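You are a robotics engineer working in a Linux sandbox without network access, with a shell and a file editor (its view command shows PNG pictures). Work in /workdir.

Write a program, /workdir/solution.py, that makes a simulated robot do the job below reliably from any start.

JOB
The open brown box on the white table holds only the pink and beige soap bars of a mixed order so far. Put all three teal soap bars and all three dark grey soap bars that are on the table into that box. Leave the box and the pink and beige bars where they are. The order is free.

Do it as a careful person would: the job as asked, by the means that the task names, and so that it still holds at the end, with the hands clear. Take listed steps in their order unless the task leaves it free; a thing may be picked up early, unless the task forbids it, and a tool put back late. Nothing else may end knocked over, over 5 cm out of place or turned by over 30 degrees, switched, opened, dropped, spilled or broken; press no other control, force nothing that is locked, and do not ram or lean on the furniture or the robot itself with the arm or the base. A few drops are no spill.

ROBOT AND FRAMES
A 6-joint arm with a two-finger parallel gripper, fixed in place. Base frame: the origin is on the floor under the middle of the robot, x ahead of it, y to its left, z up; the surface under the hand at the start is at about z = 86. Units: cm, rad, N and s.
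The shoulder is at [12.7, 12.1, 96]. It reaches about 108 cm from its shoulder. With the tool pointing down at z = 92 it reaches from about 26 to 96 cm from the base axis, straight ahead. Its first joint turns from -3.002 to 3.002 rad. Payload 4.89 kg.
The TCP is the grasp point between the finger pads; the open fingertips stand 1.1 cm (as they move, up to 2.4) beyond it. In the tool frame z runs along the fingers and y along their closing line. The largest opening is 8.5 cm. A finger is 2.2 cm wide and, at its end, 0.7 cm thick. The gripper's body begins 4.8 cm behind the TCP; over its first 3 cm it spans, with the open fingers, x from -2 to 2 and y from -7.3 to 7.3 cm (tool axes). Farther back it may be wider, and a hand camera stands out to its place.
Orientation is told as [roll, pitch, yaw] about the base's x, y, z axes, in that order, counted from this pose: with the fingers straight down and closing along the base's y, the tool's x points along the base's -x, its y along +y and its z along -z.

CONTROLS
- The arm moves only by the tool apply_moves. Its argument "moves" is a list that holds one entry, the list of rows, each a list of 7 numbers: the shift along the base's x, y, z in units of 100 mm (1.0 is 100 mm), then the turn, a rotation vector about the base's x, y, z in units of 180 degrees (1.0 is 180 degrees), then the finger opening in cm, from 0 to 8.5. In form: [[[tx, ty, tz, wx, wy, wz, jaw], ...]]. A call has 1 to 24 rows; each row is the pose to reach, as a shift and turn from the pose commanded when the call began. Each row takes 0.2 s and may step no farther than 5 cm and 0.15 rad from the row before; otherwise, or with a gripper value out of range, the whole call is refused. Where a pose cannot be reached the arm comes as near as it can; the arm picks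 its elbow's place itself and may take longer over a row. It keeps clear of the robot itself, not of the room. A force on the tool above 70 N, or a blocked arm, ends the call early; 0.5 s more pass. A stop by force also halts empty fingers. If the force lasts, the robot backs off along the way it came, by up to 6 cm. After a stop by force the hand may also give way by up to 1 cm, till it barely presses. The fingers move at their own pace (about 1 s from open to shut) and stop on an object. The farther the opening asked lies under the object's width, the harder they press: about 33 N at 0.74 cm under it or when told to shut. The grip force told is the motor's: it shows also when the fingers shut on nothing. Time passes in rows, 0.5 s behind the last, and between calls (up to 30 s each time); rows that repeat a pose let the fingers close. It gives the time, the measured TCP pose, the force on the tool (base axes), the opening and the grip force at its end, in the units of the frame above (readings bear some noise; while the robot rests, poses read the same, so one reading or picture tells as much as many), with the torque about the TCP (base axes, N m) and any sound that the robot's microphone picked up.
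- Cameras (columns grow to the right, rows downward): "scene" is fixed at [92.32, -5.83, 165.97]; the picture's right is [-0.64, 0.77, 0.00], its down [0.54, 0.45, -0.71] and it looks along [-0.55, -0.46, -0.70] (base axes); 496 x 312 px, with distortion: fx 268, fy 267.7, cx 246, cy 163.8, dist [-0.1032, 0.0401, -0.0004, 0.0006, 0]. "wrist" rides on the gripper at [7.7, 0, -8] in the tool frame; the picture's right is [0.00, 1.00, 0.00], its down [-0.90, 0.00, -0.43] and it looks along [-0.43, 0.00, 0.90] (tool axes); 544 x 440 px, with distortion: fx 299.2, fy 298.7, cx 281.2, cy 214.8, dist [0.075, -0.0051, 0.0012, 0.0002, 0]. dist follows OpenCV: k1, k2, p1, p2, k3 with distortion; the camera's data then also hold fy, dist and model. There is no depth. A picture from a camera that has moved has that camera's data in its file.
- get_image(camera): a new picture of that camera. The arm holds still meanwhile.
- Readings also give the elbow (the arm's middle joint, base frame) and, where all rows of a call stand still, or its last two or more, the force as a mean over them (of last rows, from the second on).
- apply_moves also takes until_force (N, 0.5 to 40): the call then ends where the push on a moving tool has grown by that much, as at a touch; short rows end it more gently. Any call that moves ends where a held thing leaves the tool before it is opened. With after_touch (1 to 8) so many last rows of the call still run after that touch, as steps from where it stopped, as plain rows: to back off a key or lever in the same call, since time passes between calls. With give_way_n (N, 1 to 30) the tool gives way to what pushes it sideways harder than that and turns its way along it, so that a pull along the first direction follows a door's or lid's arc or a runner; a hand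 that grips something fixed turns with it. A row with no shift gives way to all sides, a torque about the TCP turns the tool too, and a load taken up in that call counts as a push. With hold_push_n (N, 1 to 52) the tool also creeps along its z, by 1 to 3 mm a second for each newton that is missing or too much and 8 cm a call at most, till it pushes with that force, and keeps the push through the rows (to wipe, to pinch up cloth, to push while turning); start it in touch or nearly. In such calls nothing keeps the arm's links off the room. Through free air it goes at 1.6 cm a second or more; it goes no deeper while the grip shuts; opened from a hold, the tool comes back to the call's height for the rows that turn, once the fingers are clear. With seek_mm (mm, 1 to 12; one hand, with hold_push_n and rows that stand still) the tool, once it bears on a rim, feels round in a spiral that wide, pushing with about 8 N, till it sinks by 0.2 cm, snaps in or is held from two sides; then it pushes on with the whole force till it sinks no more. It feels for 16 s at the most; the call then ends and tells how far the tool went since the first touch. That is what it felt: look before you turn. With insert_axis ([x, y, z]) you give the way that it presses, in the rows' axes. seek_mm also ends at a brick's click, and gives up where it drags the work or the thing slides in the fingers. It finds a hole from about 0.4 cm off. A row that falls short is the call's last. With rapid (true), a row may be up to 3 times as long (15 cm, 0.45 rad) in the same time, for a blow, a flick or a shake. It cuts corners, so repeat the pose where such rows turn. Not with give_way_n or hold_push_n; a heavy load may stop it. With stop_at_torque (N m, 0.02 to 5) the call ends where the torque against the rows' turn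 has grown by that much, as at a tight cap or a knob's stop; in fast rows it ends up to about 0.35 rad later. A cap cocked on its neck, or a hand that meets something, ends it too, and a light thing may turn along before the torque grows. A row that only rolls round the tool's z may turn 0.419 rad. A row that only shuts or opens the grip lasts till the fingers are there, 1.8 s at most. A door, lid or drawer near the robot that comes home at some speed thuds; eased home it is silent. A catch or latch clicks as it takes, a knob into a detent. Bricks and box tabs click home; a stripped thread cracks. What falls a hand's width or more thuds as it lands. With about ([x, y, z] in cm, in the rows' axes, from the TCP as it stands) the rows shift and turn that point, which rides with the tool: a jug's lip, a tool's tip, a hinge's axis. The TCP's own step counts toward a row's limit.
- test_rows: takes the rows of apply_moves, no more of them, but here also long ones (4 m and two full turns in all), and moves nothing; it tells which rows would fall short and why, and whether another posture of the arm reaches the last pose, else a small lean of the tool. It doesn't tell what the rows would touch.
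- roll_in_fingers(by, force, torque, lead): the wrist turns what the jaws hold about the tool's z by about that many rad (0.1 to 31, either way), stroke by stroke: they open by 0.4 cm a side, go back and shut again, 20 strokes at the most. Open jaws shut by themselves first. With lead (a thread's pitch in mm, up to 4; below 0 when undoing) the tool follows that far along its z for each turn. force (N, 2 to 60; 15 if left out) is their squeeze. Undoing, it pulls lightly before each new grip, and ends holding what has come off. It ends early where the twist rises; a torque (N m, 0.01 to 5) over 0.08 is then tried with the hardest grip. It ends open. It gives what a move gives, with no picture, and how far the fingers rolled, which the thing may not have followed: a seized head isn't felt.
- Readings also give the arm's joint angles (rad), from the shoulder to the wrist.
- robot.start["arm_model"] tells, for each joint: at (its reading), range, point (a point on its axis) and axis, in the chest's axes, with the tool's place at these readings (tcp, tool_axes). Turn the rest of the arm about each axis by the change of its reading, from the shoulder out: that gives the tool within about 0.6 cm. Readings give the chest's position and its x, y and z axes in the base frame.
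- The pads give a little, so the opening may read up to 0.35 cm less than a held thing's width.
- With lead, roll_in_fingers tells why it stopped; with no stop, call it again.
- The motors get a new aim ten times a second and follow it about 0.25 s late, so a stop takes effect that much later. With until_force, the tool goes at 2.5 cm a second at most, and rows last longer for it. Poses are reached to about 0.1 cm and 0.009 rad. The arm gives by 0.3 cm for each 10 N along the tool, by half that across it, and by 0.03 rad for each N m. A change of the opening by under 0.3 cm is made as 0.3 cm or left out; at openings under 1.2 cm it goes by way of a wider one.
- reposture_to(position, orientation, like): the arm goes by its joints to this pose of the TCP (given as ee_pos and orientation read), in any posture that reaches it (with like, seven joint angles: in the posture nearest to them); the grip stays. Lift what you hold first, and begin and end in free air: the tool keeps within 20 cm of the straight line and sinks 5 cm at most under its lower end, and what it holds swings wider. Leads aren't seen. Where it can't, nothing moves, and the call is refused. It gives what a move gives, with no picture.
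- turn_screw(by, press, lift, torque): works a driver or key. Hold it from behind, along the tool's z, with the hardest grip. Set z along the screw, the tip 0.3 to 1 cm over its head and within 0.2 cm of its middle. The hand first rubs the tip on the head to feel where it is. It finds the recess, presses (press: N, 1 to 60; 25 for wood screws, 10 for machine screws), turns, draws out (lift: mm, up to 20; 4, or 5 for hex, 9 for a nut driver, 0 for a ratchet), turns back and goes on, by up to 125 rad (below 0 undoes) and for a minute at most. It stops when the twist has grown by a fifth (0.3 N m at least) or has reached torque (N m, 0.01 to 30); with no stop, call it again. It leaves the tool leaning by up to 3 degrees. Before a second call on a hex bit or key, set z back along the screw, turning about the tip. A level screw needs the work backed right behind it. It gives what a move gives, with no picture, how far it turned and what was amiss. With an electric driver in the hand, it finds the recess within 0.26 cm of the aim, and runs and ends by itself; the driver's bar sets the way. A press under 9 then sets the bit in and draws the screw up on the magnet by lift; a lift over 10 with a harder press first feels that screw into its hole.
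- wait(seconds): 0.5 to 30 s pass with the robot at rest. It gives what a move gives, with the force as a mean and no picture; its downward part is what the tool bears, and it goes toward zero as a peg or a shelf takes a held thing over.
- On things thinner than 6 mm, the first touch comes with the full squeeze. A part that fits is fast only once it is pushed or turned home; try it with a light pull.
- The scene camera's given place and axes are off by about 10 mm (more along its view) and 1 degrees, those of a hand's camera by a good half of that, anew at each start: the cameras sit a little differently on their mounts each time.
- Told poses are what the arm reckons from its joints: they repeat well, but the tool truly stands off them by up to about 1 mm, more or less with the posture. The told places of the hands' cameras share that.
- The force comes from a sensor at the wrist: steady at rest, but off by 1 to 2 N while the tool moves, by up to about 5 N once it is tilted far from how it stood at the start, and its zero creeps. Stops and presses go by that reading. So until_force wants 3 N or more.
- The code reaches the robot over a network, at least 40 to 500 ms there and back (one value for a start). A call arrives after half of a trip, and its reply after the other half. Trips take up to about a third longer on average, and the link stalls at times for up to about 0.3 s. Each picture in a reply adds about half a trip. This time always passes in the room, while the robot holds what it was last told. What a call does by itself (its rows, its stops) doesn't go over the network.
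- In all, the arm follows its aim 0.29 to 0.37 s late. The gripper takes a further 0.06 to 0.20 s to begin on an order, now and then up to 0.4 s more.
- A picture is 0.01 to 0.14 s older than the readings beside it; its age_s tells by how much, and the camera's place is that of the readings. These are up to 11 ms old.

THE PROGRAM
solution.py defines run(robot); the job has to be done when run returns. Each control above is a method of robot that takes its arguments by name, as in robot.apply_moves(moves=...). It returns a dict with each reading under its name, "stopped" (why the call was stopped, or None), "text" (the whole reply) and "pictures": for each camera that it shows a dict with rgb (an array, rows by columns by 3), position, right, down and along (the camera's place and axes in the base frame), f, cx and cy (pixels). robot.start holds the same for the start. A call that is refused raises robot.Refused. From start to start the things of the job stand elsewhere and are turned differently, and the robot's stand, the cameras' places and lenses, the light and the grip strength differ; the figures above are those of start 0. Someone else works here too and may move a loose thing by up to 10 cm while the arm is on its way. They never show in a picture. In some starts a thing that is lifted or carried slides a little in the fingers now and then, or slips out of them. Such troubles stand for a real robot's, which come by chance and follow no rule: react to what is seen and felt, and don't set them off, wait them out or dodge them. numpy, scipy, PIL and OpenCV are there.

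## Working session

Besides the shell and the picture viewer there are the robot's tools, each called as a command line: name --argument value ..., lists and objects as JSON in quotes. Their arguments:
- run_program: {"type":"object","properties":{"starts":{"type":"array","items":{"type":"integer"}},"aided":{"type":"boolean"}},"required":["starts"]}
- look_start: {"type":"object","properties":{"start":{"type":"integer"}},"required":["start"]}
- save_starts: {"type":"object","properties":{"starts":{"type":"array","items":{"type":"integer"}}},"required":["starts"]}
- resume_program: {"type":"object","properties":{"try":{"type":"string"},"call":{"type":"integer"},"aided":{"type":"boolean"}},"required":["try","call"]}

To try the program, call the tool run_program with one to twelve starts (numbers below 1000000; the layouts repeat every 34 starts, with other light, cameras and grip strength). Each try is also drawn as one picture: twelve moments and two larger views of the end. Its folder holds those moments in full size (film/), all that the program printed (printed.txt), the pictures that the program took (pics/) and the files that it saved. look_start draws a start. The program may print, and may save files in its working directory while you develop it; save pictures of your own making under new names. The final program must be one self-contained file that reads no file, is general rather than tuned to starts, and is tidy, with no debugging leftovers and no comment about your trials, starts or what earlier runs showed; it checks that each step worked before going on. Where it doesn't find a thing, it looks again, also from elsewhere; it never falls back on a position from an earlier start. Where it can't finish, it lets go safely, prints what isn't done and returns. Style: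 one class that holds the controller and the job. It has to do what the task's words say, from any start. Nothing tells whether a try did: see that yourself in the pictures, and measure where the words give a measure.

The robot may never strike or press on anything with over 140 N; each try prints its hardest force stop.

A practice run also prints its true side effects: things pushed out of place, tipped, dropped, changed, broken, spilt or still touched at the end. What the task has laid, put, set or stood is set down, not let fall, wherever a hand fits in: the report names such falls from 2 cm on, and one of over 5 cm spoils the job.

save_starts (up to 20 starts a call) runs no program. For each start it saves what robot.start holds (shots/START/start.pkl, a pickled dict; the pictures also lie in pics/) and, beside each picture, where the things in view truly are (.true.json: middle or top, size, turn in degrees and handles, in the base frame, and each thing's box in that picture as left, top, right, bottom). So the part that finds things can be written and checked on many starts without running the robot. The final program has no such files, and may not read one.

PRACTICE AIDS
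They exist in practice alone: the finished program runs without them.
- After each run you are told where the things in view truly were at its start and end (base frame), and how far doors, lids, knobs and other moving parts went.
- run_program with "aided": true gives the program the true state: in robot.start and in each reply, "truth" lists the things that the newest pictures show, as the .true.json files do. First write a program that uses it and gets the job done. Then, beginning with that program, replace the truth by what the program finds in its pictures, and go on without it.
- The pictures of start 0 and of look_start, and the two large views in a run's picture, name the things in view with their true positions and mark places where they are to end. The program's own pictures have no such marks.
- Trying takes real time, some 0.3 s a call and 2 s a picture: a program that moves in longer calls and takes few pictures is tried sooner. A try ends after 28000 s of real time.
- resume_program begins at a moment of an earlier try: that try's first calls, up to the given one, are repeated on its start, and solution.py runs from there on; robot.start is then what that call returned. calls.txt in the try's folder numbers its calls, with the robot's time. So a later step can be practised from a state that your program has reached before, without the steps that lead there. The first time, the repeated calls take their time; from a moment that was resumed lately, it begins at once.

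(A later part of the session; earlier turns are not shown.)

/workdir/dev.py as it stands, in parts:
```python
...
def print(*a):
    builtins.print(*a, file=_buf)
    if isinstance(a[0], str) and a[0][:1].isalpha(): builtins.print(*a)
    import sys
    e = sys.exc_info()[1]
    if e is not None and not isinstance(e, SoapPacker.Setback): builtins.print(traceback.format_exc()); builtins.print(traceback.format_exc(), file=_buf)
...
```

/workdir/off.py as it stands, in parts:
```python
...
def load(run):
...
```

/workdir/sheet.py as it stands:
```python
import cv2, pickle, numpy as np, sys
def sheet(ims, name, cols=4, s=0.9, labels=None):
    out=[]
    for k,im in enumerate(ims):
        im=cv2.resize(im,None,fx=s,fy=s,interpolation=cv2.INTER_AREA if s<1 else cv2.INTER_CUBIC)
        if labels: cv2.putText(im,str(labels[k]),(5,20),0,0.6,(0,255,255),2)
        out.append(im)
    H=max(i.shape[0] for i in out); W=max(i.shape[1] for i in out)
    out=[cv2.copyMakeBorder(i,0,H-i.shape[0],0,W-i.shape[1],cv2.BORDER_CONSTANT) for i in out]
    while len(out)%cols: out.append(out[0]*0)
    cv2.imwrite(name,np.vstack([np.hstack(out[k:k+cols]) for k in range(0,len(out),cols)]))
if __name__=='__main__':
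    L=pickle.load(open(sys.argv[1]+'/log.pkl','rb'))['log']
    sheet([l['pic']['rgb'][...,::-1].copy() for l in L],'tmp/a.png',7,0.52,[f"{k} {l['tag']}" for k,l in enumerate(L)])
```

```bash
cd /workdir; sed -n 420,820p packer.py
```

```text
                detail2, red2, blue2, usable = cv2.split(cv2.warpPerspective(
                    other.layers, self.plane_to_picture(other, z) @ to_plane, (w, h),
                    flags=cv2.INTER_LINEAR | cv2.WARP_INVERSE_MAP))
                alike = np.maximum(mean(detail * detail2), 0) / np.sqrt(energy * (mean(detail2 * detail2) + 0.004))
                agreement += usable * (alike - np.minimum(np.abs(red - red2) + np.abs(blue - blue2), 2) / 4)
                seen += usable
            cost[..., k] = 0.04 * min(1, abs(z - TABLE)) - agreement / (0.7 * seen + 0.3 * len(others))
        best = np.clip(self.smoothed(cost).argmin(2), 1, len(levels) - 2)
        below, at, above = (np.take_along_axis(cost, best[..., None] + k, 2)[..., 0] for k in (-1, 0, 1))
        between = np.clip((below - above) / np.maximum(2 * (below + above - 2 * at), 1e-3), -0.5, 0.5)
        heights[y:y + h, x:x + w] = levels[best] + between * (levels[-1] - levels[-2])
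        heights[~view.wanted] = np.nan
        return heights

    def outline(self, view, points, margin=0):
        """The part of a picture that a convex body covers."""
        mask = np.zeros(view.usable.shape, np.uint8)
        points = points[(points - view.p) @ view.R[:, 2] > 2]
        if len(points) > 2:
            cv2.fillConvexPoly(mask, cv2.convexHull(self.project(view, points)).round().astype(np.int32), 1)
        return cv2.dilate(mask, np.ones((2 * margin + 1,) * 2)) > 0

    def box_body(self, top, bottom):
        return np.vstack([self.block((-half[0], half[0]), (-half[1], half[1]), (z, z), 3.0)
                          for half, z in ((top, RIM), (bottom, TABLE))]) @ self.box.R.T + self.box.p

    def point_cloud(self, views, top, step, region=None, in_box=False):
        """Coloured points that three views agree on, outside the box or inside it."""
        levels = np.r_[0.0, TABLE - np.array([12, 9, 6.5, 4.5, 3, 1.8]), np.arange(TABLE - 0.6, top, step)]
        for view in views:
            usable = view.usable
            if not in_box:
                usable = usable & ~self.outline(view, self.box_body(BOX_RIM, BOX_FLOOR), 2)
            view.wanted = usable if region is None else usable & self.outline(view, region)
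            root = np.sqrt(cv2.GaussianBlur(view.rgb, (0, 0), 0.7) + 4)
            grey = root.mean(2)
            view.layers = np.dstack([grey - cv2.GaussianBlur(grey, (0, 0), 4), root[..., 0] - root[..., 1],
                                     root[..., 2] - root[..., 1], usable.astype(np.float32)])
        for view in views:
            others = sorted(views, key=lambda other: np.linalg.norm(other.p - view.p)
                            + 15 * np.linalg.norm(other.R[:, 2] - view.R[:, 2]))[1:4]
            view.heights = self.heights_in(view, others, levels)
        points, colours = [], []
        for view in views:
            rays = self.rays(view, np.dstack(np.indices(view.usable.shape, float)[::-1]))
            found = view.p + rays * ((np.nan_to_num(view.heights) - view.p[2]) / np.minimum(rays[..., 2], -0.05))[..., None]
            votes = sum(np.abs(cv2.remap(other.heights, self.project(other, found), None, cv2.INTER_NEAREST,
                                         borderValue=np.nan) - view.heights) < 2.2 * step for other in views)
            good = (votes >= 3) & (view.heights > TABLE - 1)
            points.append(found[good])
            colours.append(cv2.GaussianBlur(view.rgb, (0, 0), 0.7)[good])
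        return Record(points=np.vstack(points), rgb=np.vstack(colours))

    def look_from_around(self, centre, yaw, height):
        """Four pictures from a little apart, all looking down on one place."""
        self.jaw, views = GRIP if self.held else OPEN, []
        R = self.turn(yaw, 0.2) @ DOWN
        for offset in ((-3.0, -4.0, 0), (-2.0, 4.0, 0), (3.0, 3.0, 0), (2.5, -2.5, 0)):
            p = centre + self.turn(yaw) @ offset - R @ CAMERA
            self.travel(*self.within_reach(np.r_[p[:2], height], R))
            views.append(self.look())
        return views

    @staticmethod
    def raster(points, values, corner, cell, shape):
        """Per cell, the mean value of the topmost points; NaN where there are none."""
        ij = np.round((points[:, :2] - corner) / cell).astype(int)
        inside = ((ij >= 0) & (ij < shape[::-1])).all(1)
        index, z, values = ij[inside, 1] * shape[1] + ij[inside, 0], points[inside, 2], values[inside]
        top = np.full(shape[0] * shape[1], -np.inf)
        np.maximum.at(top, index, z)
        upper = z > top[index] - 0.8
        count = np.bincount(index[upper], minlength=top.size)
        total = np.bincount(index[upper], values[upper], top.size)
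        return np.where(count > 0, total / np.maximum(count, 1), np.nan).reshape(shape)

    def height_map(self, points, centre, half=17.0, cell=0.15):
        size = int(2 * half / cell)
        z = self.raster(points, points[:, 2], centre[:2] - half, cell, (size, size))
        missing = np.isnan(z)
        missing |= cv2.blur((~missing).astype(np.float32), (7, 7)) < 0.4
        if missing.all():
            raise self.Setback("the pictures give no heights")
        distance, nearest = ndimage.distance_transform_edt(missing, return_indices=True)
        z = np.where(distance * cell < 2.0, z[tuple(nearest)], TABLE)
        z = np.maximum(ndimage.grey_erosion(cv2.medianBlur(z.astype(np.float32), 5), size=3), TABLE)
        return Record(z=z, corner=centre[:2] - half, cell=cell, widened={})

    @staticmethod
    def disc(radius, cell):
        return cv2.getStructuringElement(cv2.MORPH_ELLIPSE, (2 * int(round(radius / cell)) + 1,) * 2)

    def height_under(self, ground, points, margin=0.0):
        """The greatest height within `margin` of each point."""
        if margin not in ground.widened:
            ground.widened[margin] = cv2.dilate(ground.z, self.disc(margin, ground.cell))
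        ij = np.clip(np.round((points[..., :2] - ground.corner) / ground.cell).astype(int), 0, len(ground.z) - 1)
        return ground.widened[margin][ij[..., 1], ij[..., 0]]

    # ------------------------------------------------------------------ finding things

    @staticmethod
    def best_rectangle(image, cell, half, angles, depth, ring, ring_weight, allowed=None):
        """Score, middle and angle of the rectangle with most of `image` just inside and least outside."""
        reach = int(np.ceil((np.linalg.norm(half) + ring) / cell))
        y, x = np.mgrid[-reach:reach + 1, -reach:reach + 1] * cell
        image, best = np.nan_to_num(image).astype(np.float32), (-np.inf,)
        for angle in angles:
            c, s = np.cos(angle), np.sin(angle)
            out = np.maximum(np.abs(c * x + s * y) - half[0], np.abs(c * y - s * x) - half[1])
            inner = np.clip(0.5 - out / cell, 0, 1)
            band, around = inner * (out > -depth), (1 - inner) * (out < ring)
            kernel = (band - ring_weight * around) / band.sum()
            score = cv2.filter2D(image, -1, kernel.astype(np.float32), borderType=cv2.BORDER_CONSTANT)
            if allowed is not None:
                score[~allowed] = -np.inf
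            _, peak, _, place = cv2.minMaxLoc(score)
            if peak > best[0]:
                best = peak, np.array(place) * cell, angle
        return best

    def find_box(self, views, white, centre, reach):
        """The box's rim as a brown outline at its height, within `reach` of `centre`."""
        def search(centre, reach, cell, angles):
            size, corner = int(2 * (reach + 20) / cell), centre[:2] - reach - 20
            total = seen = 0
            for view in views:
                to_picture = self.plane_to_picture(view, RIM) @ [[cell, 0, corner[0]], [0, cell, corner[1]], [0, 0, 1]]
                ahead = np.dstack([*np.indices((size, size))[::-1], np.ones((size, size))]) @ to_picture[2] > 1
                value, usable = cv2.split(cv2.warpPerspective(
                    np.dstack([self.brownness(view, white) * view.usable, view.usable]).astype(np.float32),
                    to_picture, (size, size), flags=cv2.INTER_LINEAR | cv2.WARP_INVERSE_MAP))
                total, seen = total + value * ahead, seen + usable * ahead
            near = np.linalg.norm(np.dstack(np.indices((size, size))) * cell - reach - 20, axis=2) <= reach
            score, place, yaw = self.best_rectangle(total / np.maximum(seen, 1), cell, BOX_RIM, angles, 1.6, 1.5, 1.0, near)
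            return Record(p=np.r_[corner + place, 0.0], R=self.turn(yaw), yaw=yaw, score=score)

        rough = search(centre, reach, 0.5, np.radians(np.arange(0, 180, 4)))
        return search(rough.p, 1.5, 0.1, rough.yaw + np.radians(np.arange(-4, 4.1, 0.5)))

    @staticmethod
    def face_through(points, normal=None, middle=None):
        """Middle and upward normal of the plane that most points lie in."""
        if normal is None:
            picks = points[np.random.default_rng(0).integers(len(points), size=(150, 3))]
            normals = np.cross(picks[:, 1] - picks[:, 0], picks[:, 2] - picks[:, 0])
            normals /= np.maximum(np.linalg.norm(normals, axis=1, keepdims=True), 1e-9)
            sample = points[::len(points) // 1500 + 1]
            support = (np.abs(sample @ normals.T - (picks[:, 0] * normals).sum(1)) < 0.3).sum(0) * (np.abs(normals[:, 2]) > 0.3)
            normal, middle = normals[support.argmax()], picks[support.argmax(), 0]
        for scale in (0.4, 0.3, 0.2, 0.2):
            weight = 1 / (1 + ((points - middle) @ normal / scale) ** 2) ** 2
            middle = weight @ points / weight.sum()
            normal = np.linalg.eigh((points - middle).T * weight @ (points - middle))[1][:, 0]
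        return middle, normal * np.sign(normal[2])

    def fit_bar(self, cloud, colour, seed, cell):
        """Fits a bar's upper face to the points round a seed: first its plane, then its outline."""
        near = np.linalg.norm(cloud.points[:, :2] - seed, axis=1) < 12
        points, rgb = cloud.points[near], cloud.rgb[near]
        value = np.where(points[:, 2] > TABLE + 0.5, self.evidence(rgb, colour), -1.0)
        face = points[(value > 0) & (np.linalg.norm(points[:, :2] - seed, axis=1) < 2.5)]
        if len(face) < 30:
            return None
        middle, normal = self.face_through(face)
        along, angles, size = np.array([1.0, 0, 0]), np.arange(0, 180, 5), int(24 / cell)
        close = np.linalg.norm(np.dstack(np.indices((size, size))) * cell - 12, axis=2) < 4.5
        for _ in range(3):
            across = np.cross(normal, along) / np.linalg.norm(np.cross(normal, along))
            R = np.column_stack([np.cross(across, normal), across, normal])
            local = (points - middle) @ R
            in_face = np.where(np.abs(local[:, 2] + 0.4) < 1.15, value, np.minimum(value, 0) - 0.3)
            image = self.raster(local, in_face, np.array([-12, -12]), cell, (size, size))
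            score, place, angle = self.best_rectangle(image, cell, BAR[:2] / 2, np.radians(angles), 9, 0.8, 0.7, close)
            centre, R = middle + R[:, :2] @ (place - 12), R @ self.turn(angle)
            local = (points - centre) @ R
            top = (np.abs(local) < [4.0, 2.2, 0.8]).all(1) & (value > -1)
            if top.sum() < 30:
                return None
            middle, normal = self.face_through(points[top], normal, middle)
            middle = centre - normal * ((centre - middle) @ normal)
            along, angles = R[:, 0], np.arange(-6, 6.1, 1)
        on_top = (np.abs(local) < [5.2, 2.7, 0.6]).all(1)
        p = middle - normal * (BAR[2] / 2 - 0.05)
        across = np.cross(normal, along) / np.linalg.norm(np.cross(normal, along))
        R = np.column_stack([np.cross(across, normal), across, normal])
        dim, bright = np.percentile(rgb[top].mean(1), [25, 95]) + 5
        return Record(colour=colour, p=p, R=R, score=score, own=np.mean(value[on_top] == 1), contrast=bright / dim)

    @staticmethod
    def plausible(bar):
        """Whether a fit has a bar's outline, colour and height; a dark one must also show white print."""
        return (bar.score > 0.4 and bar.own > 0.3 and TABLE + 0.3 < bar.p[2] < TABLE + 7
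                and np.linalg.norm(bar.p[:2]) > STAND_RADIUS and (bar.colour == "teal" or bar.contrast > 1.5))

    def find_bars(self, cloud, cell):
        """All teal and dark grey bars in a point cloud, the best seen first."""
        bars = []
        if len(cloud.points) < 100:
            return bars
        corner = cloud.points[:, :2].min(0)
        shape = tuple((np.ptp(cloud.points[:, :2], axis=0)[::-1] / 0.4).astype(int) + 2)
        cells = np.dstack(np.indices(shape)[::-1]) * 0.4 + corner
        for colour in ORDER:
            own = (self.evidence(cloud.rgb, colour) == 1) & (cloud.points[:, 2] > TABLE + 0.9)
            cover = np.nan_to_num(self.raster(cloud.points, own.astype(float), corner, 0.4, shape))
            for _ in range(14):
                density = cv2.GaussianBlur(cover, (0, 0), 4.0, borderType=cv2.BORDER_CONSTANT)
                if density.max() < 0.22:
                    break
                seed = cells.reshape(-1, 2)[density.argmax()]
                cover[np.linalg.norm(cells - seed, axis=2) < 2.5] = 0
                bar = self.fit_bar(cloud, colour, seed, cell)
                if bar and self.plausible(bar):
                    cover[(np.abs((cells - bar.p[:2]) @ bar.R[:2, :2]) < BAR[:2] / 2 + 0.3).all(2)] = 0
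                    bars.append(bar)
        bars.sort(key=lambda bar: -bar.score)
        return [bar for k, bar in enumerate(bars) if all(np.linalg.norm(bar.p - better.p) > 3.5 or bar.colour != better.colour
                                                         for better in bars[:k])]

    def print_reader(self, view, p):
        """A function that reads the fine pattern, free of shading, on the upper face of bars at poses near p."""
        scale = view.K[0, 0] / np.linalg.norm(p + UP - view.p)
        grey = np.log(view.rgb.mean(2) + 10)
        fine = cv2.GaussianBlur(grey, (0, 0), 0.09 * scale) - cv2.GaussianBlur(grey, (0, 0), 0.4 * scale)
        strength = np.sqrt(cv2.GaussianBlur(fine ** 2, (0, 0), 0.4 * scale) + 0.025 ** 2)
        pattern = (0.6 * fine / strength * view.usable).astype(np.float32)

        def read(p, R):
            return cv2.remap(pattern, self.project(view, FACE.reshape(-1, 3) @ R.transpose(0, 2, 1) + p[:, None]),
                             None, cv2.INTER_LINEAR)
        return read

    def learn_print(self, bar, views, turns=(0.0,)):
        """Notes a bar's print. Of `turns` about its normal it takes the one that squares the print's lines up."""
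        frames = np.array([bar.R @ self.turn(turn) for turn in turns])
        prints = np.mean([self.print_reader(view, bar.p)(bar.p[None], frames) for view in views], axis=0)
        grids = prints.reshape(-1, *FACE.shape[:2])
        best = np.argmax(grids.mean(1).var(1) + grids.mean(2).var(1))
        bar.R, bar.print = frames[best], prints[best]

    def match_print(self, view, bar, ranges):
        """Looks for a bar near its known pose, within `ranges` of shifts along and turns about its axes."""
        read = self.print_reader(view, bar.p)

        def poses(moves):
            return bar.p + moves[:, :3] @ bar.R.T, bar.R @ Rotation.from_rotvec(moves[:, 3:]).as_matrix()

        def likeness(moves):
            seen = read(*poses(moves))
            return seen @ bar.print / np.sqrt((seen ** 2).sum(1) * ((seen != 0) @ bar.print ** 2) + 1e3)

        def likeliest(moves):
            alike = np.concatenate([likeness(part) for part in np.array_split(moves, len(moves) // 300 + 1)])
            return moves[(alike - np.abs(moves) @ [0.02, 0.02, 0.08, 0.2, 0.2, 0.2]).argmax()]

        steps, free = np.array([0.2, 0.2, 0.3, 0.08, 0.08, 0.05]), np.array(ranges) > 0
        moves = np.array(list(itertools.product(*[np.arange(-int(r / s), int(r / s) + 1) * s for r, s in zip(ranges, steps)])))
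        best = likeliest(moves)
        for share in (0.5, 0.25, 0.12):
            for _ in range(4):
                best = likeliest(best + share * steps * list(itertools.product(*[(0, -1, 1) if f else (0,) for f in free])))
        p, R = poses(best[None])
        return Record(p=p[0], R=R[0], move=best, likeness=likeness(best[None])[0])

    def middle_of_teal(self, views, white, otherwise):
        """Roughly where the teal bars lie, from their colour alone."""
        spots = []
        for view in views:
            _, red, blue = self.shades(view.rgb, white)
            teal = cv2.erode(((red < -0.2) & (blue < 0.03) & view.usable).astype(np.uint8), np.ones((3, 3)))
            rays = self.rays(view, np.argwhere(teal)[:, ::-1].astype(float))
            spots.append(view.p + rays * ((TABLE + 3 - view.p[2]) / np.minimum(rays[:, 2:], -0.01)))
        spots = np.vstack(spots)
        spots = spots[np.abs(np.linalg.norm(spots[:, :2], axis=1) - 62) < 42]
        return np.median(spots, axis=0) if len(spots) > 20 else otherwise

    def bearings_of_work(self):
        """The span of directions in which the fixed camera shows the box and the teal bars."""
        view = self.view_of(self.robot.get_image(camera="scene")["pictures"]["scene"])
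        white = self.table_colour([view])
        box = self.find_box([view], white, self.home.p, 65)
        places = box.p if box.score > 0.5 else self.p, self.middle_of_teal([view], white, self.p)
        return np.sort([self.bearing(place) for place in places])

    def camera_side(self):
        """1 or -1: to which side of the arm the hand is turned just now."""
        return np.sign(self.wrap(self.lean_and_yaw(self.R)[1] - self.bearing(self.p))) or 1

    def look_aslant(self, centre):
        """Pictures of one place with the hand tilted in many ways, as the calibration needs them."""
        views, side = [], self.camera_side()
        for pitch, lean in ((-0.35, 0.0), (-0.2, 0.3), (0.1, 0.6), (0.55, 0.6), (0.85, 0.3), (0.85, -0.05), (0.3, 0.1)):
            R = self.turn(self.bearing(centre) + side * np.pi / 2, pitch, -side * lean) @ DOWN
            p, axis = centre - R @ CAMERA, R @ CAMERA_AXIS
            self.travel(*self.within_reach(p + axis * (TRAVEL_HEIGHT - p[2]) / axis[2], R))
            views.append(self.look())
        return views

    def survey(self, span):
        """Sweeps the hand camera over the table, far out and near, and finds the box and the bars."""
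        self.jaw, views = OPEN, []
        low, high = span[0] - 0.2, span[1] + 0.25
        way = 1 if abs(self.bearing(self.p) - low) < abs(self.bearing(self.p) - high) else -1
        side = self.camera_side()
        for radius, lean in ((68.0, 0.17), (48.0, -0.12)):
            for bearing in np.linspace(low, high, int((high - low) * radius / 10) + 2)[::way]:
                outward = np.array([np.cos(bearing), np.sin(bearing), 0.0])
                R = self.turn(bearing + side * np.pi / 2, 0.2, -side * lean) @ DOWN
                p = self.home.points[0] + radius * outward + 6 * side * np.cross(UP, outward)
                self.travel(*self.within_reach(np.r_[p[:2], RIM + 20], R))
                views.append(self.look())
            way, side = -way, -side
        if self.mount is None:
            self.white = self.table_colour(views)
            middle = np.r_[np.mean([view.p for view in views], axis=0)[:2], TABLE]
            self.calibrate(views + self.look_aslant(self.middle_of_teal(views, self.white, middle)))
        self.note_box(self.find_box(views, self.white, np.mean([view.p for view in views], axis=0), 55))
        bars = self.find_bars(self.point_cloud(views, TABLE + 9, 0.35), 0.3)
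        self.on_table = [self.entry(bar.colour, bar.p, doubtful=bar.score < 0.6) for bar in bars if self.box_gap(bar.p) > 0]

    @staticmethod
    def entry(colour, p, doubtful=False):
        """A bar that is still to be packed, with the tries that it has cost and how long it should wait."""
        return Record(colour=colour, p=p, tries=2 * doubtful, delay=0.0, failed=[])

    def note_box(self, box):
        """Takes on a new pose of the box, with its axes pointing as before."""
        if box.score < (0.35 if self.held else 0.6):
            self.box_lost = True
            raise self.Setback("the box is not seen")
        if self.box is not None:
            box.yaw = self.box.yaw + self.wrap(2 * (box.yaw - self.box.yaw)) / 2
            box.R = self.turn(box.yaw)
        self.box, self.box_lost = box, False

    def locate_box(self, yaw, back, height):
        """Measures the box's pose anew from above, and once more if it was well off the middle of the pictures."""
        for _ in range(2):
            before = self.box.p
            views = self.look_from_around(before - back * self.turn(yaw)[:, 0], yaw, height)
            self.note_box(self.find_box(views, self.white, before, 14))
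            if np.linalg.norm(self.box.p - before) < 3:
                break
        return views

    def measure_pile(self):
        """A height map of what lies in the box, in the box's own axes."""
        yaw = self.box.yaw + np.pi / 2
        yaw += np.pi * (abs(self.wrap(yaw - self.bearing(self.box.p))) > np.pi / 2)
        views = self.locate_box(yaw, 1.5, RIM + 13)
        cloud = self.point_cloud(views, RIM + 1, 0.25, self.box_body(BOX_MOUTH, BOX_FLOOR), in_box=True)
        light, red, blue = self.shades(cloud.rgb, self.white)
        wall_colour = (light < 0.07) | (red > 0.1) & (np.abs(blue) < 0.08) & (light < 0.25)
        keep = (self.box_gap(cloud.points, inside=True) > 1.0) & (cloud.points[:, 2] < RIM - 0.5) & ~wall_colour
        return self.height_map((cloud.points[keep] - self.box.p) @ self.box.R, np.zeros(3))

    def ground_round(self, bar, bars, cloud):
        """A height map of what a bar lies on and among. Well-seen neighbours enter it as full cuboids."""
        def through(solid, margin):
            """Where the upright line over each cell enters and leaves a bar; a line that misses leaves first."""
            up = np.where(np.abs(solid.R[2]) < 1e-6, 1e-6, solid.R[2])
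            half, start = BAR / 2 + [margin, margin, 0], (cells - solid.p) @ solid.R
            ends = np.array([(half - start) / up, (-half - start) / up])
            return ends.min(0).max(-1), ends.max(0).min(-1)

        neighbours, points = [other for other in bars if other is not bar and other.score > 0.7], cloud.points
        for solid in [bar] + neighbours:
            local = (points - solid.p) @ solid.R
            points = points[(np.abs(local[:, :2]) > BAR[:2] / 2 + 0.55).any(1) | (local[:, 2] < -0.8) | (local[:, 2] > 1.8)]
        ground = self.height_map(points, bar.p)
        cells = np.dstack([*np.indices(ground.z.shape)[::-1], 0 * ground.z]) * ground.cell + np.r_[ground.corner, 0]
        bottom, top = through(bar, 0.5)
        z = np.where(top > bottom, np.minimum(ground.z, np.maximum(bottom, TABLE)), ground.z).astype(np.float32)
        ground.z = cv2.morphologyEx(z, cv2.MORPH_OPEN, self.disc(0.5, ground.cell))
        for other in neighbours:
            bottom, top = through(other, 0.0)
            ground.z = np.where(top > bottom, np.maximum(ground.z, top), ground.z).astype(np.float32)
        return ground

    def bare_table(self, views, points):
        """Whether most pictures show the white table at these points."""
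        votes = 0
        for view in views:
            light, red, blue = self.shades(cv2.GaussianBlur(view.rgb, (0, 0), 1.5), self.white)
            white = np.where((light > 0.45) & (np.hypot(red, blue) < 0.09), 1, -1) * view.usable
            votes += cv2.remap(white.astype(np.float32), self.project(view, points), None, cv2.INTER_NEAREST)
        return votes > 0

    def measure_bar(self, wanted):
        """Looks at a bar from close by. Returns its pose and print, and a height map of what lies round it."""
        centre = wanted.p
        for _ in range(3):
            away = (centre - self.box.p) * [1, 1, 0]
            gap = self.box_gap(np.r_[centre[:2], RIM - 1])
            spot = centre + away / np.linalg.norm(away) * np.clip(8 - gap, 0, 6)
            views = self.look_from_around(spot, self.bearing(centre) + self.camera_side() * np.pi / 2, TRAVEL_HEIGHT)
            region = self.block(*[(c - 17, c + 17) for c in centre[:2]], (TABLE, TABLE + 6), 6.0)
            cloud = self.point_cloud(views, TABLE + 11, 0.2, region)
            others = [bar for bar in self.on_table if bar is not wanted]
            seen = self.find_bars(cloud, 0.15)
```

```bash
cd /workdir; sed -n 820,1250p packer.py; cat dev.py; cat off.py
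```

```text
            seen = self.find_bars(cloud, 0.15)
            bars = [bar for bar in seen if bar.colour == wanted.colour and self.box_gap(bar.p) > 0
                    and all(np.linalg.norm(bar.p - other.p) > 2.5 for other in others)]
            if not bars:
                break
            bar = min(bars, key=lambda bar: np.linalg.norm(bar.p - centre))
            wanted.p = bar.p
            if np.linalg.norm(bar.p - centre) < 4:
                self.learn_print(bar, views, np.radians(np.arange(-12, 12.1, 0.5)))
                bar.ground, bar.views = self.ground_round(bar, seen, cloud), views
                return bar
            centre = bar.p
        self.on_table = [bar for bar in self.on_table if bar is not wanted]
        raise self.Setback(f"a {wanted.colour} bar is not where it was")

    # ------------------------------------------------------------------ planning

    def free_places(self):
        """Places in the box (along, across) for a bar lying crosswise, with the height it would rest at."""
        places, sole = [], self.block((-2.7, 2.7), (-5.0, 5.0), (0, 0), 0.3)
        for along, across in itertools.product(np.arange(-8, 9) * STACK_OFFSET / 7, np.arange(-2, 2.1, 0.5)):
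            under = self.height_under(self.pile, sole + [along, across, 0])
            height = np.percentile(under, 93)
            bearing = sole[under > height - 0.55, :2]
            footing = min(np.percentile(bearing, 95, axis=0).min(), -np.percentile(bearing, 5, axis=0).max())
            cost = height - TABLE + 2 * np.clip(1.5 - footing, 0, 2.5) + 0.35 * abs(abs(along) - STACK_OFFSET) + 0.1 * abs(across)
            places.append(Record(p=np.array([along, across, height + BAR[2] / 2]), cost=cost))
        return sorted(places, key=lambda place: place.cost)

    def ways_to_lay(self, grip_p, grip_R, places, tilts=(0.0,), flips=(1, -1)):
        """Tool poses that lay a bar, held at this pose in the tool frame, on those places; the best first."""
        box, ways = self.box, []
        fingers = self.finger_points(BAR[1] + 1.0)
        solid = np.vstack([self.body_points(), self.bar_points() @ grip_R.T + grip_p])
        spots, costs = np.array([place.p for place in places]), np.array([place.cost for place in places])
        for flip, tilt in itertools.product(flips, tilts):
            R = self.turn(flip * np.pi / 2, tilt) @ grip_R.T
            p = spots + UP * 5 * abs(np.sin(tilt)) - R @ grip_p
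            tips = p[:, None] + fingers @ R.T
            pressed = np.maximum(self.height_under(self.pile, tips, 0.3) - tips[..., 2] - 0.25, 0).max(1)
            p, R = p @ box.R.T + box.p, box.R @ R
            gap = self.box_gap(p[:, None] + solid @ R.T, inside=True).min(1)
            cost = costs + 2.5 * np.maximum(1.2 - gap, 0) + 15 * np.maximum(0.4 - gap, 0) + 4 * pressed + 8 * abs(tilt)
            ways += [Record(p=p[k], R=R, gap=gap[k], cost=cost[k]) for k in range(len(places))]
        return sorted(ways, key=lambda way: way.cost)

    def grasps_for(self, bar):
        """Tool poses for gripping a bar across its width, the roomiest first."""
        grasps, ground, body, places = [], bar.ground, self.body_points(), self.free_places()
        places = [place for place in places if place.p[0] == places[0].p[0]]
        hand, shut = np.vstack([body, self.finger_points(OPEN)]), self.finger_points(BAR[1])
        sides = [(left, right, np.vstack([self.finger_points(BAR[1] + left + right), body]) + [0, (left - right) / 2, 0])
                 for left, right in itertools.product((0.4, 0.6, 0.85, 1.15), repeat=2)]
        for pitch, shift in itertools.product(np.arange(-0.6, 0.61, 0.15), np.arange(-3.5, 3.6, 0.5)):
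            in_bar = self.turn(pitch=pitch) @ DOWN
            offset = np.array([shift, 0, 0.2 - BAR[2] / 2 + 1.1 * abs(np.sin(pitch))]) - in_bar[:, 2] * self.tip_reach(BAR[1])
            laying = self.ways_to_lay(-offset @ in_bar, in_bar.T, places, flips=(1,))[0].cost - places[0].cost
            for flip, roll in itertools.product((0, np.pi), (0, -0.1, 0.1)):
                frame = bar.R @ self.turn(flip, 0, roll)
                p, R = bar.p + frame @ offset + frame[:, 2] * 3 * abs(roll), frame @ in_bar
                gap = self.box_gap(hand @ R.T + p - np.array([0, 3, 6, 10])[:, None, None] * R[:, 2]).min()
                if gap < 0.5 or R[2, 2] > -0.7:
                    continue
                wrist = abs(self.wrap(self.lean_and_yaw(R)[1] - self.bearing(p)))
                base = (0.5 * laying + 0.05 * abs(shift) + 0.03 * shift ** 2 + 0.9 * abs(pitch) + 12 * abs(roll)
                        + 0.5 * max(2.5 - gap, 0) + 0.08 * wrist)
                closed = shut @ R.T + p
                closing = max((self.height_under(ground, closed) - 0.15 - closed[:, 2]).max(), TABLE + 0.2 - closed[:, 2].min())
                for left, right, points in sides:
                    points = points @ R.T + p
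                    lifts = [max((self.height_under(ground, points, margin) + 0.3 - points[:, 2]).max(), 0)
                             for margin in (0, 0.15, 0.3, 0.6)]
                    lift = max(lifts[0], closing) / -R[2, 2]
                    bite = 0.85 - lift - 3 * abs(roll)
                    if bite > 0.15 + abs(shift) * (0.05 + 0.25 * abs(pitch)):
                        cost = (base + 3 * lift + np.minimum(lifts[1:], 1) @ [0.9, 0.7, 0.4]
                                + sum(0.9 * (1.15 - side) ** 2 for side in (left, right)) + 0.3 * abs(left - right))
                        grasps.append(Record(p=p + R[:, 1] * (left - right) / 2 - R[:, 2] * lift, R=R,
                                             opening=BAR[1] + left + right, bite=bite, cost=cost, gap=gap))
        return sorted([grasp for grasp in grasps if grasp.cost < 8], key=lambda grasp: grasp.cost)

    def clears_box(self, poses, points):
        """Whether these points of the hand, and the arm's links, pass the box on a path."""
        for p, R in poses:
            angles = self.inverse(p, R, bend=0.2)
            if angles is None or self.box_gap(points @ R.T + p).min() < 0.3:
                return False
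            joints = self.forward(angles)[2]
            links = np.vstack([np.linspace(a, b, 6) for a, b in zip(joints[2:-1], joints[3:])])
            if self.box_gap(links).min() < 7:
                return False
        return True

    def approachable(self, way, hand):
        """Whether the arm brings these points of the hand to a pose along the fingers. Notes where that begins."""
        if self.inverse(way.p, way.R) is None:
            return False
        for back in (6.0, 11.0):
            way.hover = way.p - back * way.R[:, 2]
            try:
                goals = self.route(way.hover, way.R) + [(way.p, way.R)]
            except self.Setback:
                continue
            if self.clears_box(self.path(goals[-2:], 3.0, goals[-3] if len(goals) > 2 else None), hand) \
                    and self.allowed(self.path(goals)):
                return True
        return False

    def plan_grasp(self, bar, failed):
        """The best grasp that the arm can get to, unlike those that failed before."""
        refused = []
        for grasp in self.grasps_for(bar):
            if any(np.linalg.norm(grasp.p - old.p) < 0.7 and np.trace(grasp.R.T @ old.R) > 2.99 for old in failed):
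                continue
            if any(np.allclose(grasp.R, old.R) and np.linalg.norm(grasp.p - old.p) < 1.5 for old in refused):
                continue
            load = (self.bar_points() * 0.9 @ bar.R.T + bar.p - grasp.p) @ grasp.R
            if self.approachable(grasp, np.vstack([self.body_points(), self.finger_points(grasp.opening), load])):
                return grasp
            refused.append(grasp)
        return None

    def awkwardness(self, p):
        """How far places lie within the hand's room from the box, or outside the arm's easy reach."""
        reach = np.linalg.norm(p[..., :2] - self.home.points[0, :2], axis=-1)
        return np.maximum(9.5 - self.box_gap(p * [1, 1, 0] + UP * (RIM - 1)), 0) + np.maximum(np.abs(reach - 58) - 25, 0)

    def slides_for(self, bar):
        """Shifts over bare table that take a bar to a handier place, the best first."""
        shifts = np.array([length * self.turn(angle)[:, 0] for length in (3, 5, 7, 9) for angle in np.arange(24) * np.pi / 12])
        sole = self.block((-6.2, 6.2), (-3.5, 3.5), (0, 0), 0.9) @ bar.R.T + bar.p
        swept = np.hstack([sole + share * shifts[:, None] for share in (0.5, 1.0)]) * [1, 1, 0] + UP * TABLE
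        covered = (np.abs((swept - bar.p) @ bar.R[:, :2]) < BAR[:2] / 2 + 1.5).all(-1)
        free = self.bare_table(bar.views, swept) & (self.height_under(bar.ground, swept) < TABLE + 1.0)
        blocked = (~free & ~covered).mean(1)
        gain = self.awkwardness(bar.p) - self.awkwardness(bar.p + shifts)
        worth = gain - 0.2 * np.linalg.norm(shifts, axis=1) - 60 * blocked
        return [shifts[k] for k in np.argsort(-worth) if worth[k] > 0.5 and blocked[k] < 0.06]

    def plan_slide(self, bar):
        """A pose that sets the fingertips on a bar lying flat on the table, with a shift to draw it by."""
        shifts = self.slides_for(bar)[:6] if bar.p[2] < TABLE + 1.8 else []
        hand, ways = np.vstack([self.body_points(), self.finger_points(OPEN)]), []
        spots = self.block((-3, 3), (-1.5, 1.5), (BAR[2] / 2,) * 2, 1.5)
        for yaw, pitch in itertools.product(np.arange(12) * np.pi / 6, np.arange(-0.75, 0.76, 0.15)):
            R = bar.R @ self.turn(yaw, pitch) @ DOWN
            p = spots @ bar.R.T + bar.p + UP * 1.1 * abs(np.sin(pitch)) - R[:, 2] * self.tip_reach(NARROW)
            points = p[:, None] + hand @ R.T
            gap = np.min([self.box_gap(points - back * R[:, 2]).min(1) for back in (0, 3, 6, 10)], axis=0)
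            clear = (points[..., 2] - self.height_under(bar.ground, points, 0.6)).min(1) > 1.0
            cost = (2 * abs(pitch) + np.abs(spots) @ [0.2, 0.3, 0] + np.maximum(2.5 - gap, 0)
                    + 0.1 * abs(self.wrap(self.lean_and_yaw(R)[1] - self.bearing(bar.p))))
            ways += [Record(p=p[k], R=R, cost=cost[k]) for k in np.flatnonzero(clear & (gap > 0.8))]
        for way in sorted(ways, key=lambda way: way.cost):
            for way.shift in shifts:
                end = Record(p=way.p + way.shift, R=way.R)
                if self.clears_box([(way.p + share * way.shift, way.R) for share in (0, 0.5, 1)], hand):
                    if self.approachable(way, hand) and self.approachable(end, hand):
                        way.exit = end.hover
                        return way
                    break
        return None

    def plan_laying(self, failed=()):
        ways = self.ways_to_lay(self.held.p, self.held.R, self.free_places(), (0, -0.1, 0.1, -0.22, 0.22))
        for way in ways[:400]:
            if any(np.linalg.norm(way.p - old.p) < 0.9 for old in failed):
                continue
            wrist = abs(self.wrap(self.lean_and_yaw(way.R)[1] - self.bearing(way.p)))
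            twins = [twin for twin in ways[:400] if twin.cost < way.cost + 0.3
                     and abs(self.wrap(self.lean_and_yaw(twin.R)[1] - self.bearing(twin.p))) < wrist - 1]
            for choice in twins[:1] + [way]:
                if self.inverse(choice.p, choice.R) is not None:
                    return choice
        raise self.Setback("no place in the box can be reached")

    # ------------------------------------------------------------------ the job

    def confirm(self, bar):
        """Checks in a new picture that a bar still lies as it was measured."""
        found = self.match_print(self.look(), bar, (2.0, 1.0, 0.01, 0, 0, 0.1))
        if found.likeness < SAME_PRINT or np.linalg.norm(found.move[:2]) > 0.6 or abs(found.move[5]) > 0.08:
            raise self.Setback(f"a {bar.colour} bar has been moved")
        bar.p, bar.R = found.p, found.R

    def deep_enough(self, grasp):
        """False if a finger rests on something and holds the hand short of the grasp."""
        return (grasp.p - self.p) @ grasp.R[:, 2] < max(grasp.bite - 0.4, 0.25)

    def hover_over(self, bar, way):
        """Brings the hand to the start of its approach and checks that the bar is still there."""
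        if not self.travel(way.hover, way.R):
            self.pile = None
            raise self.Setback("the hand does not get over the bar")
        self.confirm(bar)
        self.way_out.append((way.hover, way.R))

    def slide(self, bar, way):
        """Draws a bar over the table with the fingertips on its back."""
        self.hover_over(bar, way)
        self.set_jaw(NARROW)
        self.feel_to(way.p + way.R[:, 2] * 1.0, way.R, gentle=2.0)
        if not self.state["stopped"] or (way.p - self.p) @ way.R[:, 2] > 0.8:
            raise self.Setback("the fingertips do not come to rest on the bar")
        pressed = self.p - UP * 0.15
        self.follow([(pressed + share * way.shift, way.R) for share in np.linspace(0, 1, 21)], touch=25.0)
        self.way_out = [(way.exit + self.p - way.p - way.shift, way.R)]
        self.back_out()

    def choose_grasp(self, wanted):
        """Measures a bar and plans its grasp. One that lies awkwardly is first drawn into the open."""
        for slides in range(3):
            bar = self.measure_bar(wanted)
            grasp = self.plan_grasp(bar, wanted.failed)
            way = self.plan_slide(bar) if slides < 2 and (grasp is None or grasp.cost > 2.5) else None
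            if way is None:
                break
            self.slide(bar, way)
            wanted.p = bar.p + way.shift
        if grasp is None:
            raise self.Setback(f"the fingers have no room at a {bar.colour} bar")
        wanted.delay = grasp.cost
        if grasp.cost > 1.9 and wanted.tries == 1 and any(other.tries == 0 for other in self.on_table):
            raise self.Setback(f"a {bar.colour} bar is hemmed in, others go first")
        return bar, grasp

    def pick_up(self, wanted):
        """Grips a bar, lifts it clear of its neighbours and checks that it sits firmly in the hand."""
        bar, grasp = self.choose_grasp(wanted)
        wanted.failed.append(grasp)
        self.jaw = grasp.opening
        self.hover_over(bar, grasp)
        self.feel_to(grasp.p, grasp.R)
        self.confirm(bar)
        if self.deep_enough(grasp):
            self.set_jaw(GRIP)
        if not (self.gripping() and self.deep_enough(grasp)):
            self.set_jaw(grasp.opening)
            raise self.Setback("the fingers get no proper hold of the bar")
        along = bar.R[:, 0] @ self.R
        held = Record(p=(bar.p - self.p) @ self.R * [1, 0, 1], R=DOWN @ self.turn(pitch=np.arctan(-along[2] / along[0])),
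                      source=grasp)
        gripped = Record(p=self.p + self.R @ held.p, R=self.R @ held.R)
        self.learn_print(gripped, [self.look()])
        self.held, held.print = held, gripped.print
        self.under_way = wanted
        self.on_table = [other for other in self.on_table if other is not wanted]
        self.follow(self.path([self.way_out[-1]], step=2.0))
        self.look()
        if not held.steady:
            self.set_down()
            raise self.Setback("the bar turns in the fingers")
        self.back_out()

    def lay_in_box(self):
        """Carries the held bar to the box, finds the box anew and sets the bar down in it by touch."""
        failed = []
        for attempt in range(4):
            self.locate_box(self.lean_and_yaw(self.plan_laying(failed).R)[1], 4.0, RIM + 18)
            way = self.plan_laying(failed)
            above = np.r_[way.p[:2], TRAVEL_HEIGHT - 1], way.R
            if self.travel(*above):
                self.way_out = [above]
                if self.feel_to(way.p + UP * 1.2, way.R, gentle=0):
                    self.feel_to(way.p - UP * 3.0, way.R, gentle=4.2)
                if self.state["stopped"] and self.p[2] - way.p[2] < 0.9 + 0.4 * attempt:
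                    self.let_go()
                    return
            failed.append(way)
            self.back_out()
        raise self.Setback("the bar finds no rest in the box")

    def let_go(self):
        self.release()
        self.set_jaw(BAR[1] + 1.0)
        self.back_out()

    def release(self):
        """Notes where the held bar leaves the hand."""
        self.under_way.p = np.r_[(self.p + self.R @ self.held.p)[:2], TABLE + BAR[2] / 2]
        self.held = None

    def set_down(self):
        """From the start of its grasp's approach, lowers the held bar back to where it lay."""
        if self.feel_to(self.held.source.p, self.R):
            self.feel_to(self.p - UP * 4.0, self.R, gentle=4.0)
        self.let_go()

    def clear_hand(self):
        """Withdraws the hand; a bar that is still held goes back to where it lay."""
        self.back_out()
        if self.held:
            grasp = self.held.source
            self.travel(grasp.hover, grasp.R)
            self.way_out.append((self.p, self.R))
            self.set_down()

    def take_stock(self):
        """Looks into the box. The last bar counts as packed if the pile has grown, else it is looked for."""
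        before, self.pile = self.pile, self.measure_pile()
        bar, self.under_way = self.under_way, None
        if bar is None:
            return
        if self.growth(before, self.pile) > 18:
            self.packed[bar.colour] += 1
        else:
            bar.delay = -6.0  # it may have fallen on others, so it goes next
            self.on_table.append(bar)

    @staticmethod
    def growth(before, after):
        """The area over which a height map has risen by about a bar's thickness or more."""
        risen = (after.z - before.z > 1.2).astype(np.uint8)
        return cv2.morphologyEx(risen, cv2.MORPH_OPEN, np.ones((9, 9))).sum() * after.cell ** 2

    def missing(self):
        return {colour: count - self.packed[colour] for colour, count in ORDER.items() if self.packed[colour] < count}

    def work(self):
        """Packs bar after bar, the highest first; after a setback it looks again."""
        span, surveys = self.bearings_of_work(), 0
        for _ in range(40):
            try:
                self.clear_hand()
                if not self.box_lost and (self.pile is None or self.under_way):
                    self.take_stock()
                if not self.missing():
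                    return
                waiting = [bar for bar in self.on_table if bar.colour in self.missing() and bar.tries < 5]
                if waiting and not self.box_lost:
                    wanted = min(waiting, key=lambda bar: 3 * bar.tries + bar.delay - bar.p[2])
                    wanted.tries += 1
                    self.pick_up(wanted)
                    self.lay_in_box()
                elif surveys < 5:
                    surveys += 1
                    self.survey(span + 0.1 * (surveys - 1) * np.array([-1, 1]))
                else:
                    return
            except self.troubles as setback:
                print(f"Looking again: {setback}.")

    def run(self):
        self.work()
        for _ in range(3):
            try:
                self.clear_hand()
                break
            except self.troubles as setback:
                print(f"Withdrawing again: {setback}.")
        for colour, count in self.missing().items():
            print(f"Not done: {count} {colour} bar(s) not seen to be in the box.")
        if not self.missing():
            print("Done: all teal and dark grey bars lie in the box.")


def run(robot):
    SoapPacker(robot).run()


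# ---- development recorder ----
import pickle, time, traceback, copy
np.set_printoptions(suppress=True)
import builtins, io
_buf = io.StringIO()
def print(*a):
    builtins.print(*a, file=_buf)
    if isinstance(a[0], str) and a[0][:1].isalpha(): builtins.print(*a)
    import sys
    e = sys.exc_info()[1]
    if e is not None and not isinstance(e, SoapPacker.Setback): builtins.print(traceback.format_exc()); builtins.print(traceback.format_exc(), file=_buf)
class Rec:
    def __init__(s, robot): s.robot = robot; s.start = robot.start; s.Refused = robot.Refused; s.calls = []
    def __getattr__(s, name):
        f = getattr(s.robot, name)
        def call(**kw):
            r = f(**kw); s.calls.append((name, kw, r))
            if name == 'apply_moves' and (r['stopped'] or 'out of reach' in r['text'] or 'sound' in r['text'] or 'heard' in r['text']):
                print('   [%d] t=%.1f' % (len(s.calls), r['time_s']), r['ee_pos'], r['force'], r['width'], [l[:150] if 'as much as was asked' not in l else l[:18] + ' touch' for l in r['text'].split('\n')[7:] if not l.startswith(('chest', 'joint', 'elbow'))])
            return r
        return call
def fmt(b):
    e = np.degrees(Rotation.from_matrix(b.R).as_euler('xyz'))
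    return '%s %s rpy %s s=%.2f own=%.2f con=%.2f' % (b.colour, np.round(b.p, 2), np.round(e, 0), b.score, b.own, b.contrast)
class Dev(SoapPacker):
    def n(s): return '[%d %.0fs]' % (len(s.robot.calls), s.state['time_s'])
    def look(s):
        v = super().look(); v.id = len(s.robot.calls); return v
    def calibrate(s, v):
        super().calibrate(v); print(s.n(), 'mount', np.round(s.mount[:3], 2), np.round(np.degrees(s.mount[3:]), 2), 'white', s.white)
    def point_cloud(s, views, *a, **k):
        c = super().point_cloud(views, *a, **k)
        s.scans.append(dict(call=len(s.robot.calls), n=len(views), ids=[v.id for v in views], a=a, k=k, box=copy.copy(s.box)))
        return c
    def find_bars(s, cloud, cell):
        r = super().find_bars(cloud, cell)
        for b in r: print(s.n(), '  bar', fmt(b))
        return r
    def find_box(s, views, *a):
        b = super().find_box(views, *a); print(s.n(), 'box', len(views), np.round(b.p[:2], 2), round(np.degrees(b.yaw), 1), 'score %.2f' % b.score); return b
    def match_print(s, *a):
        m = super().match_print(*a); print(s.n(), 'match', 'hand' if s.held else '', np.round(m.move, 2), '%.2f' % m.likeness); return m
    def plan_slide(s, bar):
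        t = time.process_time(); g = super().plan_slide(bar)
        if g: print(s.n(), 'SLIDE', np.round((g.p - bar.p) @ bar.R, 2), 'rpy', np.round(Rotation.from_matrix(g.R @ DOWN).as_euler('xyz'), 2), 'shift', np.round(g.shift, 1), 'cost %.2f %.1fs' % (g.cost, time.process_time() - t))
        else: print(s.n(), 'no slide %.1fs' % (time.process_time() - t))
        return g
    def set_jaw(s, o):
        super().set_jaw(o); r = s.state; print(s.n(), 'jaw', round(o, 1), r['ee_pos'], r['width'], r['gripper_force'], r['force'])
    def measure_bar(s, w):
        r = super().measure_bar(w); print(s.n(), 'MEASURED', fmt(r)); return r
    def growth(s, a, b):
        g = super().growth(a, b); print(s.n(), 'growth %.1f' % g); s.piles.append((a.z, b.z)); return g
    def plan_grasp(s, bar, *a):
        t = time.process_time(); g = super().plan_grasp(bar, *a)
        if g: print(s.n(), 'GRASP', bar.colour, np.round(g.p, 1), 'in bar', np.round((g.p - bar.p) @ bar.R, 2), 'rpy', np.round(Rotation.from_matrix(g.R @ DOWN).as_euler('xyz'), 2), 'open %.2f bite %.2f cost %.2f gap %.1f  %.1fs' % (g.opening, g.bite, g.cost, g.gap, time.process_time() - t))
        return g
    def plan_laying(s, *a):
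        w = super().plan_laying(*a); print(s.n(), 'LAY', np.round((w.p - s.box.p) @ s.box.R, 2), np.round(Rotation.from_matrix(w.R @ DOWN).as_euler('xyz'), 2), 'gap %.2f cost %.2f' % (w.gap, w.cost)); return w
def run(robot):
    r = Rec(robot); d = Dev(r); d.scans = []; d.piles = []
    try: d.run()
    except Exception: print(traceback.format_exc())
    print('cpu', round(time.process_time())); open('dev.txt', 'w').write(_buf.getvalue())
    pickle.dump(dict(start=robot.start, calls=r.calls, scans=d.scans, piles=d.piles, mount=d.mount, white=d.white), open('log.pkl', 'wb'))
import pickle, numpy as np, cv2, importlib, sys
from types import SimpleNamespace as Record
import packer
from packer import *
from sheet import sheet
class Fake:
    Refused = Exception
    def __init__(s, start): s.start = start
def load(run):
    L = pickle.load(open(f'runs/{run}/log.pkl', 'rb'))
    s = SoapPacker(Fake(L['start'])); s.mount, s.white = L['mount'], L['white']
    def view(i, hidden=FINGERS_IN_VIEW):
        v = s.view_of(L['calls'][i-1][2]['pictures']['wrist'], hidden); s.correct(v); return v
    def state(i):
        for k in range(i-1, -1, -1):
            r = L['calls'][k][2]
            if isinstance(r, dict) and 'ee_pos' in r: s.state = r; return r
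    def pics(i, n):
        ids = [k+1 for k in range(i) if L['calls'][k][0] == 'get_image' and 'wrist' in L['calls'][k][2]['pictures']]
        return ids[-n:]
    return L, s, view, state, pics
```

```bash
cd /workdir; cat t15.py; cat t16.py; python3 - <<'E'
import pickle,glob,numpy as np
for f in sorted(glob.glob('runs/01[23]_start*/log.pkl')):
    L=pickle.load(open(f,'rb')); m=L['start']['arm_model']
    print(f, np.round(np.array(m['point'][0])+L['start']['chest position'],1), np.round(m['at'],2), L['start']['ee_pos'])
E
```

```text
import pickle,glob,numpy as np,re
np.set_printoptions(suppress=True,linewidth=200)
seen=set()
for d in sorted(glob.glob('runs/01[023]_*')):
    L=pickle.load(open(d+'/log.pkl','rb'))
    n=0
    for k,(name,kw,r) in enumerate(L['calls'],1):
        if name=='apply_moves' and 'out of reach' in r['text']:
            key=(d,tuple(np.round(r['ee_pos'])))
            n+=1
            if key in seen: continue
            seen.add(key)
            print(d[5:],k,r['ee_pos'],np.round(r['orientation'],2),np.round(r['joint angles'],2),r['elbow'],re.search(r'\(row \d+: ([^;]*)',r['text'])[1][:40])
    if n: print('   ',d,n, 'shoulder',np.round(np.array(L['start']['arm_model']['point'][0])+L['start']['chest position'],1))
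L=pickle.load(open('runs/013_start25/log.pkl','rb'))
print(L['start']['arm_model'])
for k,(name,kw,r) in enumerate(L['calls'],1):
    if name=='test_rows' and 'short' in r and k>380: print(k,r[:700])
for k in range(14,24):
    r=L['calls'][k][2]
    if L['calls'][k][0]=='apply_moves': print(k+1,r['ee_pos'],np.round(r['orientation'],2),np.round(r['joint angles'],2),r['elbow'])
import pickle,glob,numpy as np,re
np.set_printoptions(suppress=True,linewidth=200)
ok=[];low=[]
for d in sorted(glob.glob('runs/01[023]_*')):
    L=pickle.load(open(d+'/log.pkl','rb'))
    for k,(name,kw,r) in enumerate(L['calls'],1):
        if name=='apply_moves' and 'out of reach' not in r['text']:
            ok.append(r['joint angles'][:2]+[r['ee_pos'][2]])
ok=np.array(ok)
for a in np.arange(-0.6,0.9,0.1):
    m=(ok[:,1]>=a)&(ok[:,1]<a+0.1); n=m&(ok[:,2]<103)
    if m.any(): print('%.1f'%a, np.sort(ok[m,0])[:4], 'low:', np.sort(ok[n,0])[:3])
runs/012_start0/log.pkl [ 6.  0. 96.] [-0.51 -0.    0.    1.39  1.39  1.57 -0.51] [54.77, -11.86, 121.57]
runs/012_start1/log.pkl [ 6. -0. 96.] [-1.69 -0.14  0.    1.58  1.44  1.57 -1.69] [14.12, -44.12, 119.12]
runs/012_start10/log.pkl [ 6.  0. 96.] [-1.4  -0.14  0.    1.49  1.35  1.57 -1.4 ] [26.28, -39.47, 122.37]
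runs/012_start11/log.pkl [ 6. -0. 96.] [-1.36 -0.13  0.    1.42  1.29  1.57 -1.36] [27.96, -38.31, 124.74]
runs/012_start13/log.pkl [ 6.  0. 96.] [-1.66 -0.18  0.    1.61  1.43  1.57 -1.66] [15.52, -42.1, 119.1]
runs/012_start14/log.pkl [ 6. -0. 96.] [-0.52 -0.01  0.    1.41  1.39  1.57 -0.52] [54.36, -12.31, 121.2]
runs/012_start15/log.pkl [ 6. -0. 96.] [-1.86  0.03  0.    1.41  1.45  1.57 -1.86] [4.45, -52.12, 119.13]
runs/012_start16/log.pkl [ 6. -0. 96.] [-1.84 -0.1   0.    1.54  1.44  1.57 -1.84] [6.89, -46.7, 119.13]
runs/012_start2/log.pkl [ 6.  0. 96.] [-0.45 -0.17  0.    1.38  1.2   1.57 -0.45] [47.17, -4.99, 127.76]
runs/012_start6/log.pkl [ 6.  0. 96.] [-1.82  0.06  0.    1.38  1.45  1.57 -1.82] [6.06, -53.38, 119.1]
runs/012_start7/log.pkl [ 6.  0. 96.] [-1.93 -0.06  0.    1.41  1.35  1.57 -1.94] [2.29, -47.4, 122.92]
runs/012_start9/log.pkl [ 6.  0. 96.] [-1.71 -0.11  0.    1.55  1.44  1.57 -1.71] [13.13, -45.55, 119.12]
runs/013_start17/log.pkl [ 6.  0. 96.] [-0.59 -0.2   0.    1.44  1.24  1.57 -0.59] [45.56, -10.16, 126.11]
runs/013_start22/log.pkl [ 6.  0. 96.] [-0.81 -0.13  0.    1.32  1.19  1.57 -0.81] [43.82, -20.35, 128.6]
runs/013_start23/log.pkl [ 6.  0. 96.] [-0.97 -0.35  0.    1.47  1.12  1.57 -0.97] [34.52, -17.89, 128.86]
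runs/013_start24/log.pkl [ 6.  0. 96.] [-1.69 -0.06  0.    1.45  1.39  1.57 -1.69] [13.97, -47.33, 121.33]
runs/013_start25/log.pkl [ 6.  0. 96.] [-0.76 -0.32  0.    1.36  1.04  1.57 -0.77] [37.12, -11.25, 132.01]
runs/013_start26/log.pkl [ 6.  0. 96.] [-1.23 -0.08  0.    1.27  1.2   1.57 -1.23] [33.11, -36.23, 128.51]
runs/013_start27/log.pkl [ 6.  0. 96.] [-0.59 -0.34  0.    1.39  1.06  1.57 -0.59] [38.44, -5.48, 131.17]
runs/013_start28/log.pkl [ 6.  0. 96.] [-1.68 -0.    0.    1.37  1.37  1.57 -1.69] [13.82, -49.49, 122.14]
runs/013_start29/log.pkl [ 6.  0. 96.] [-1.67 -0.01  0.    1.46  1.45  1.57 -1.67] [14.31, -49.6, 119.09]
runs/013_start30/log.pkl [ 6.  0. 96.] [-1.51 -0.12  0.    1.45  1.33  1.57 -1.51] [22.04, -41.96, 123.57]
runs/013_start31/log.pkl [ 6.  0. 96.] [-1.62 -0.05  0.    1.36  1.31  1.57 -1.62] [17.17, -46.4, 124.38]
runs/013_start32/log.pkl [ 6.  0. 96.] [-1.92 -0.07  0.    1.42  1.35  1.57 -1.92] [3.28, -47.3, 122.72]
```

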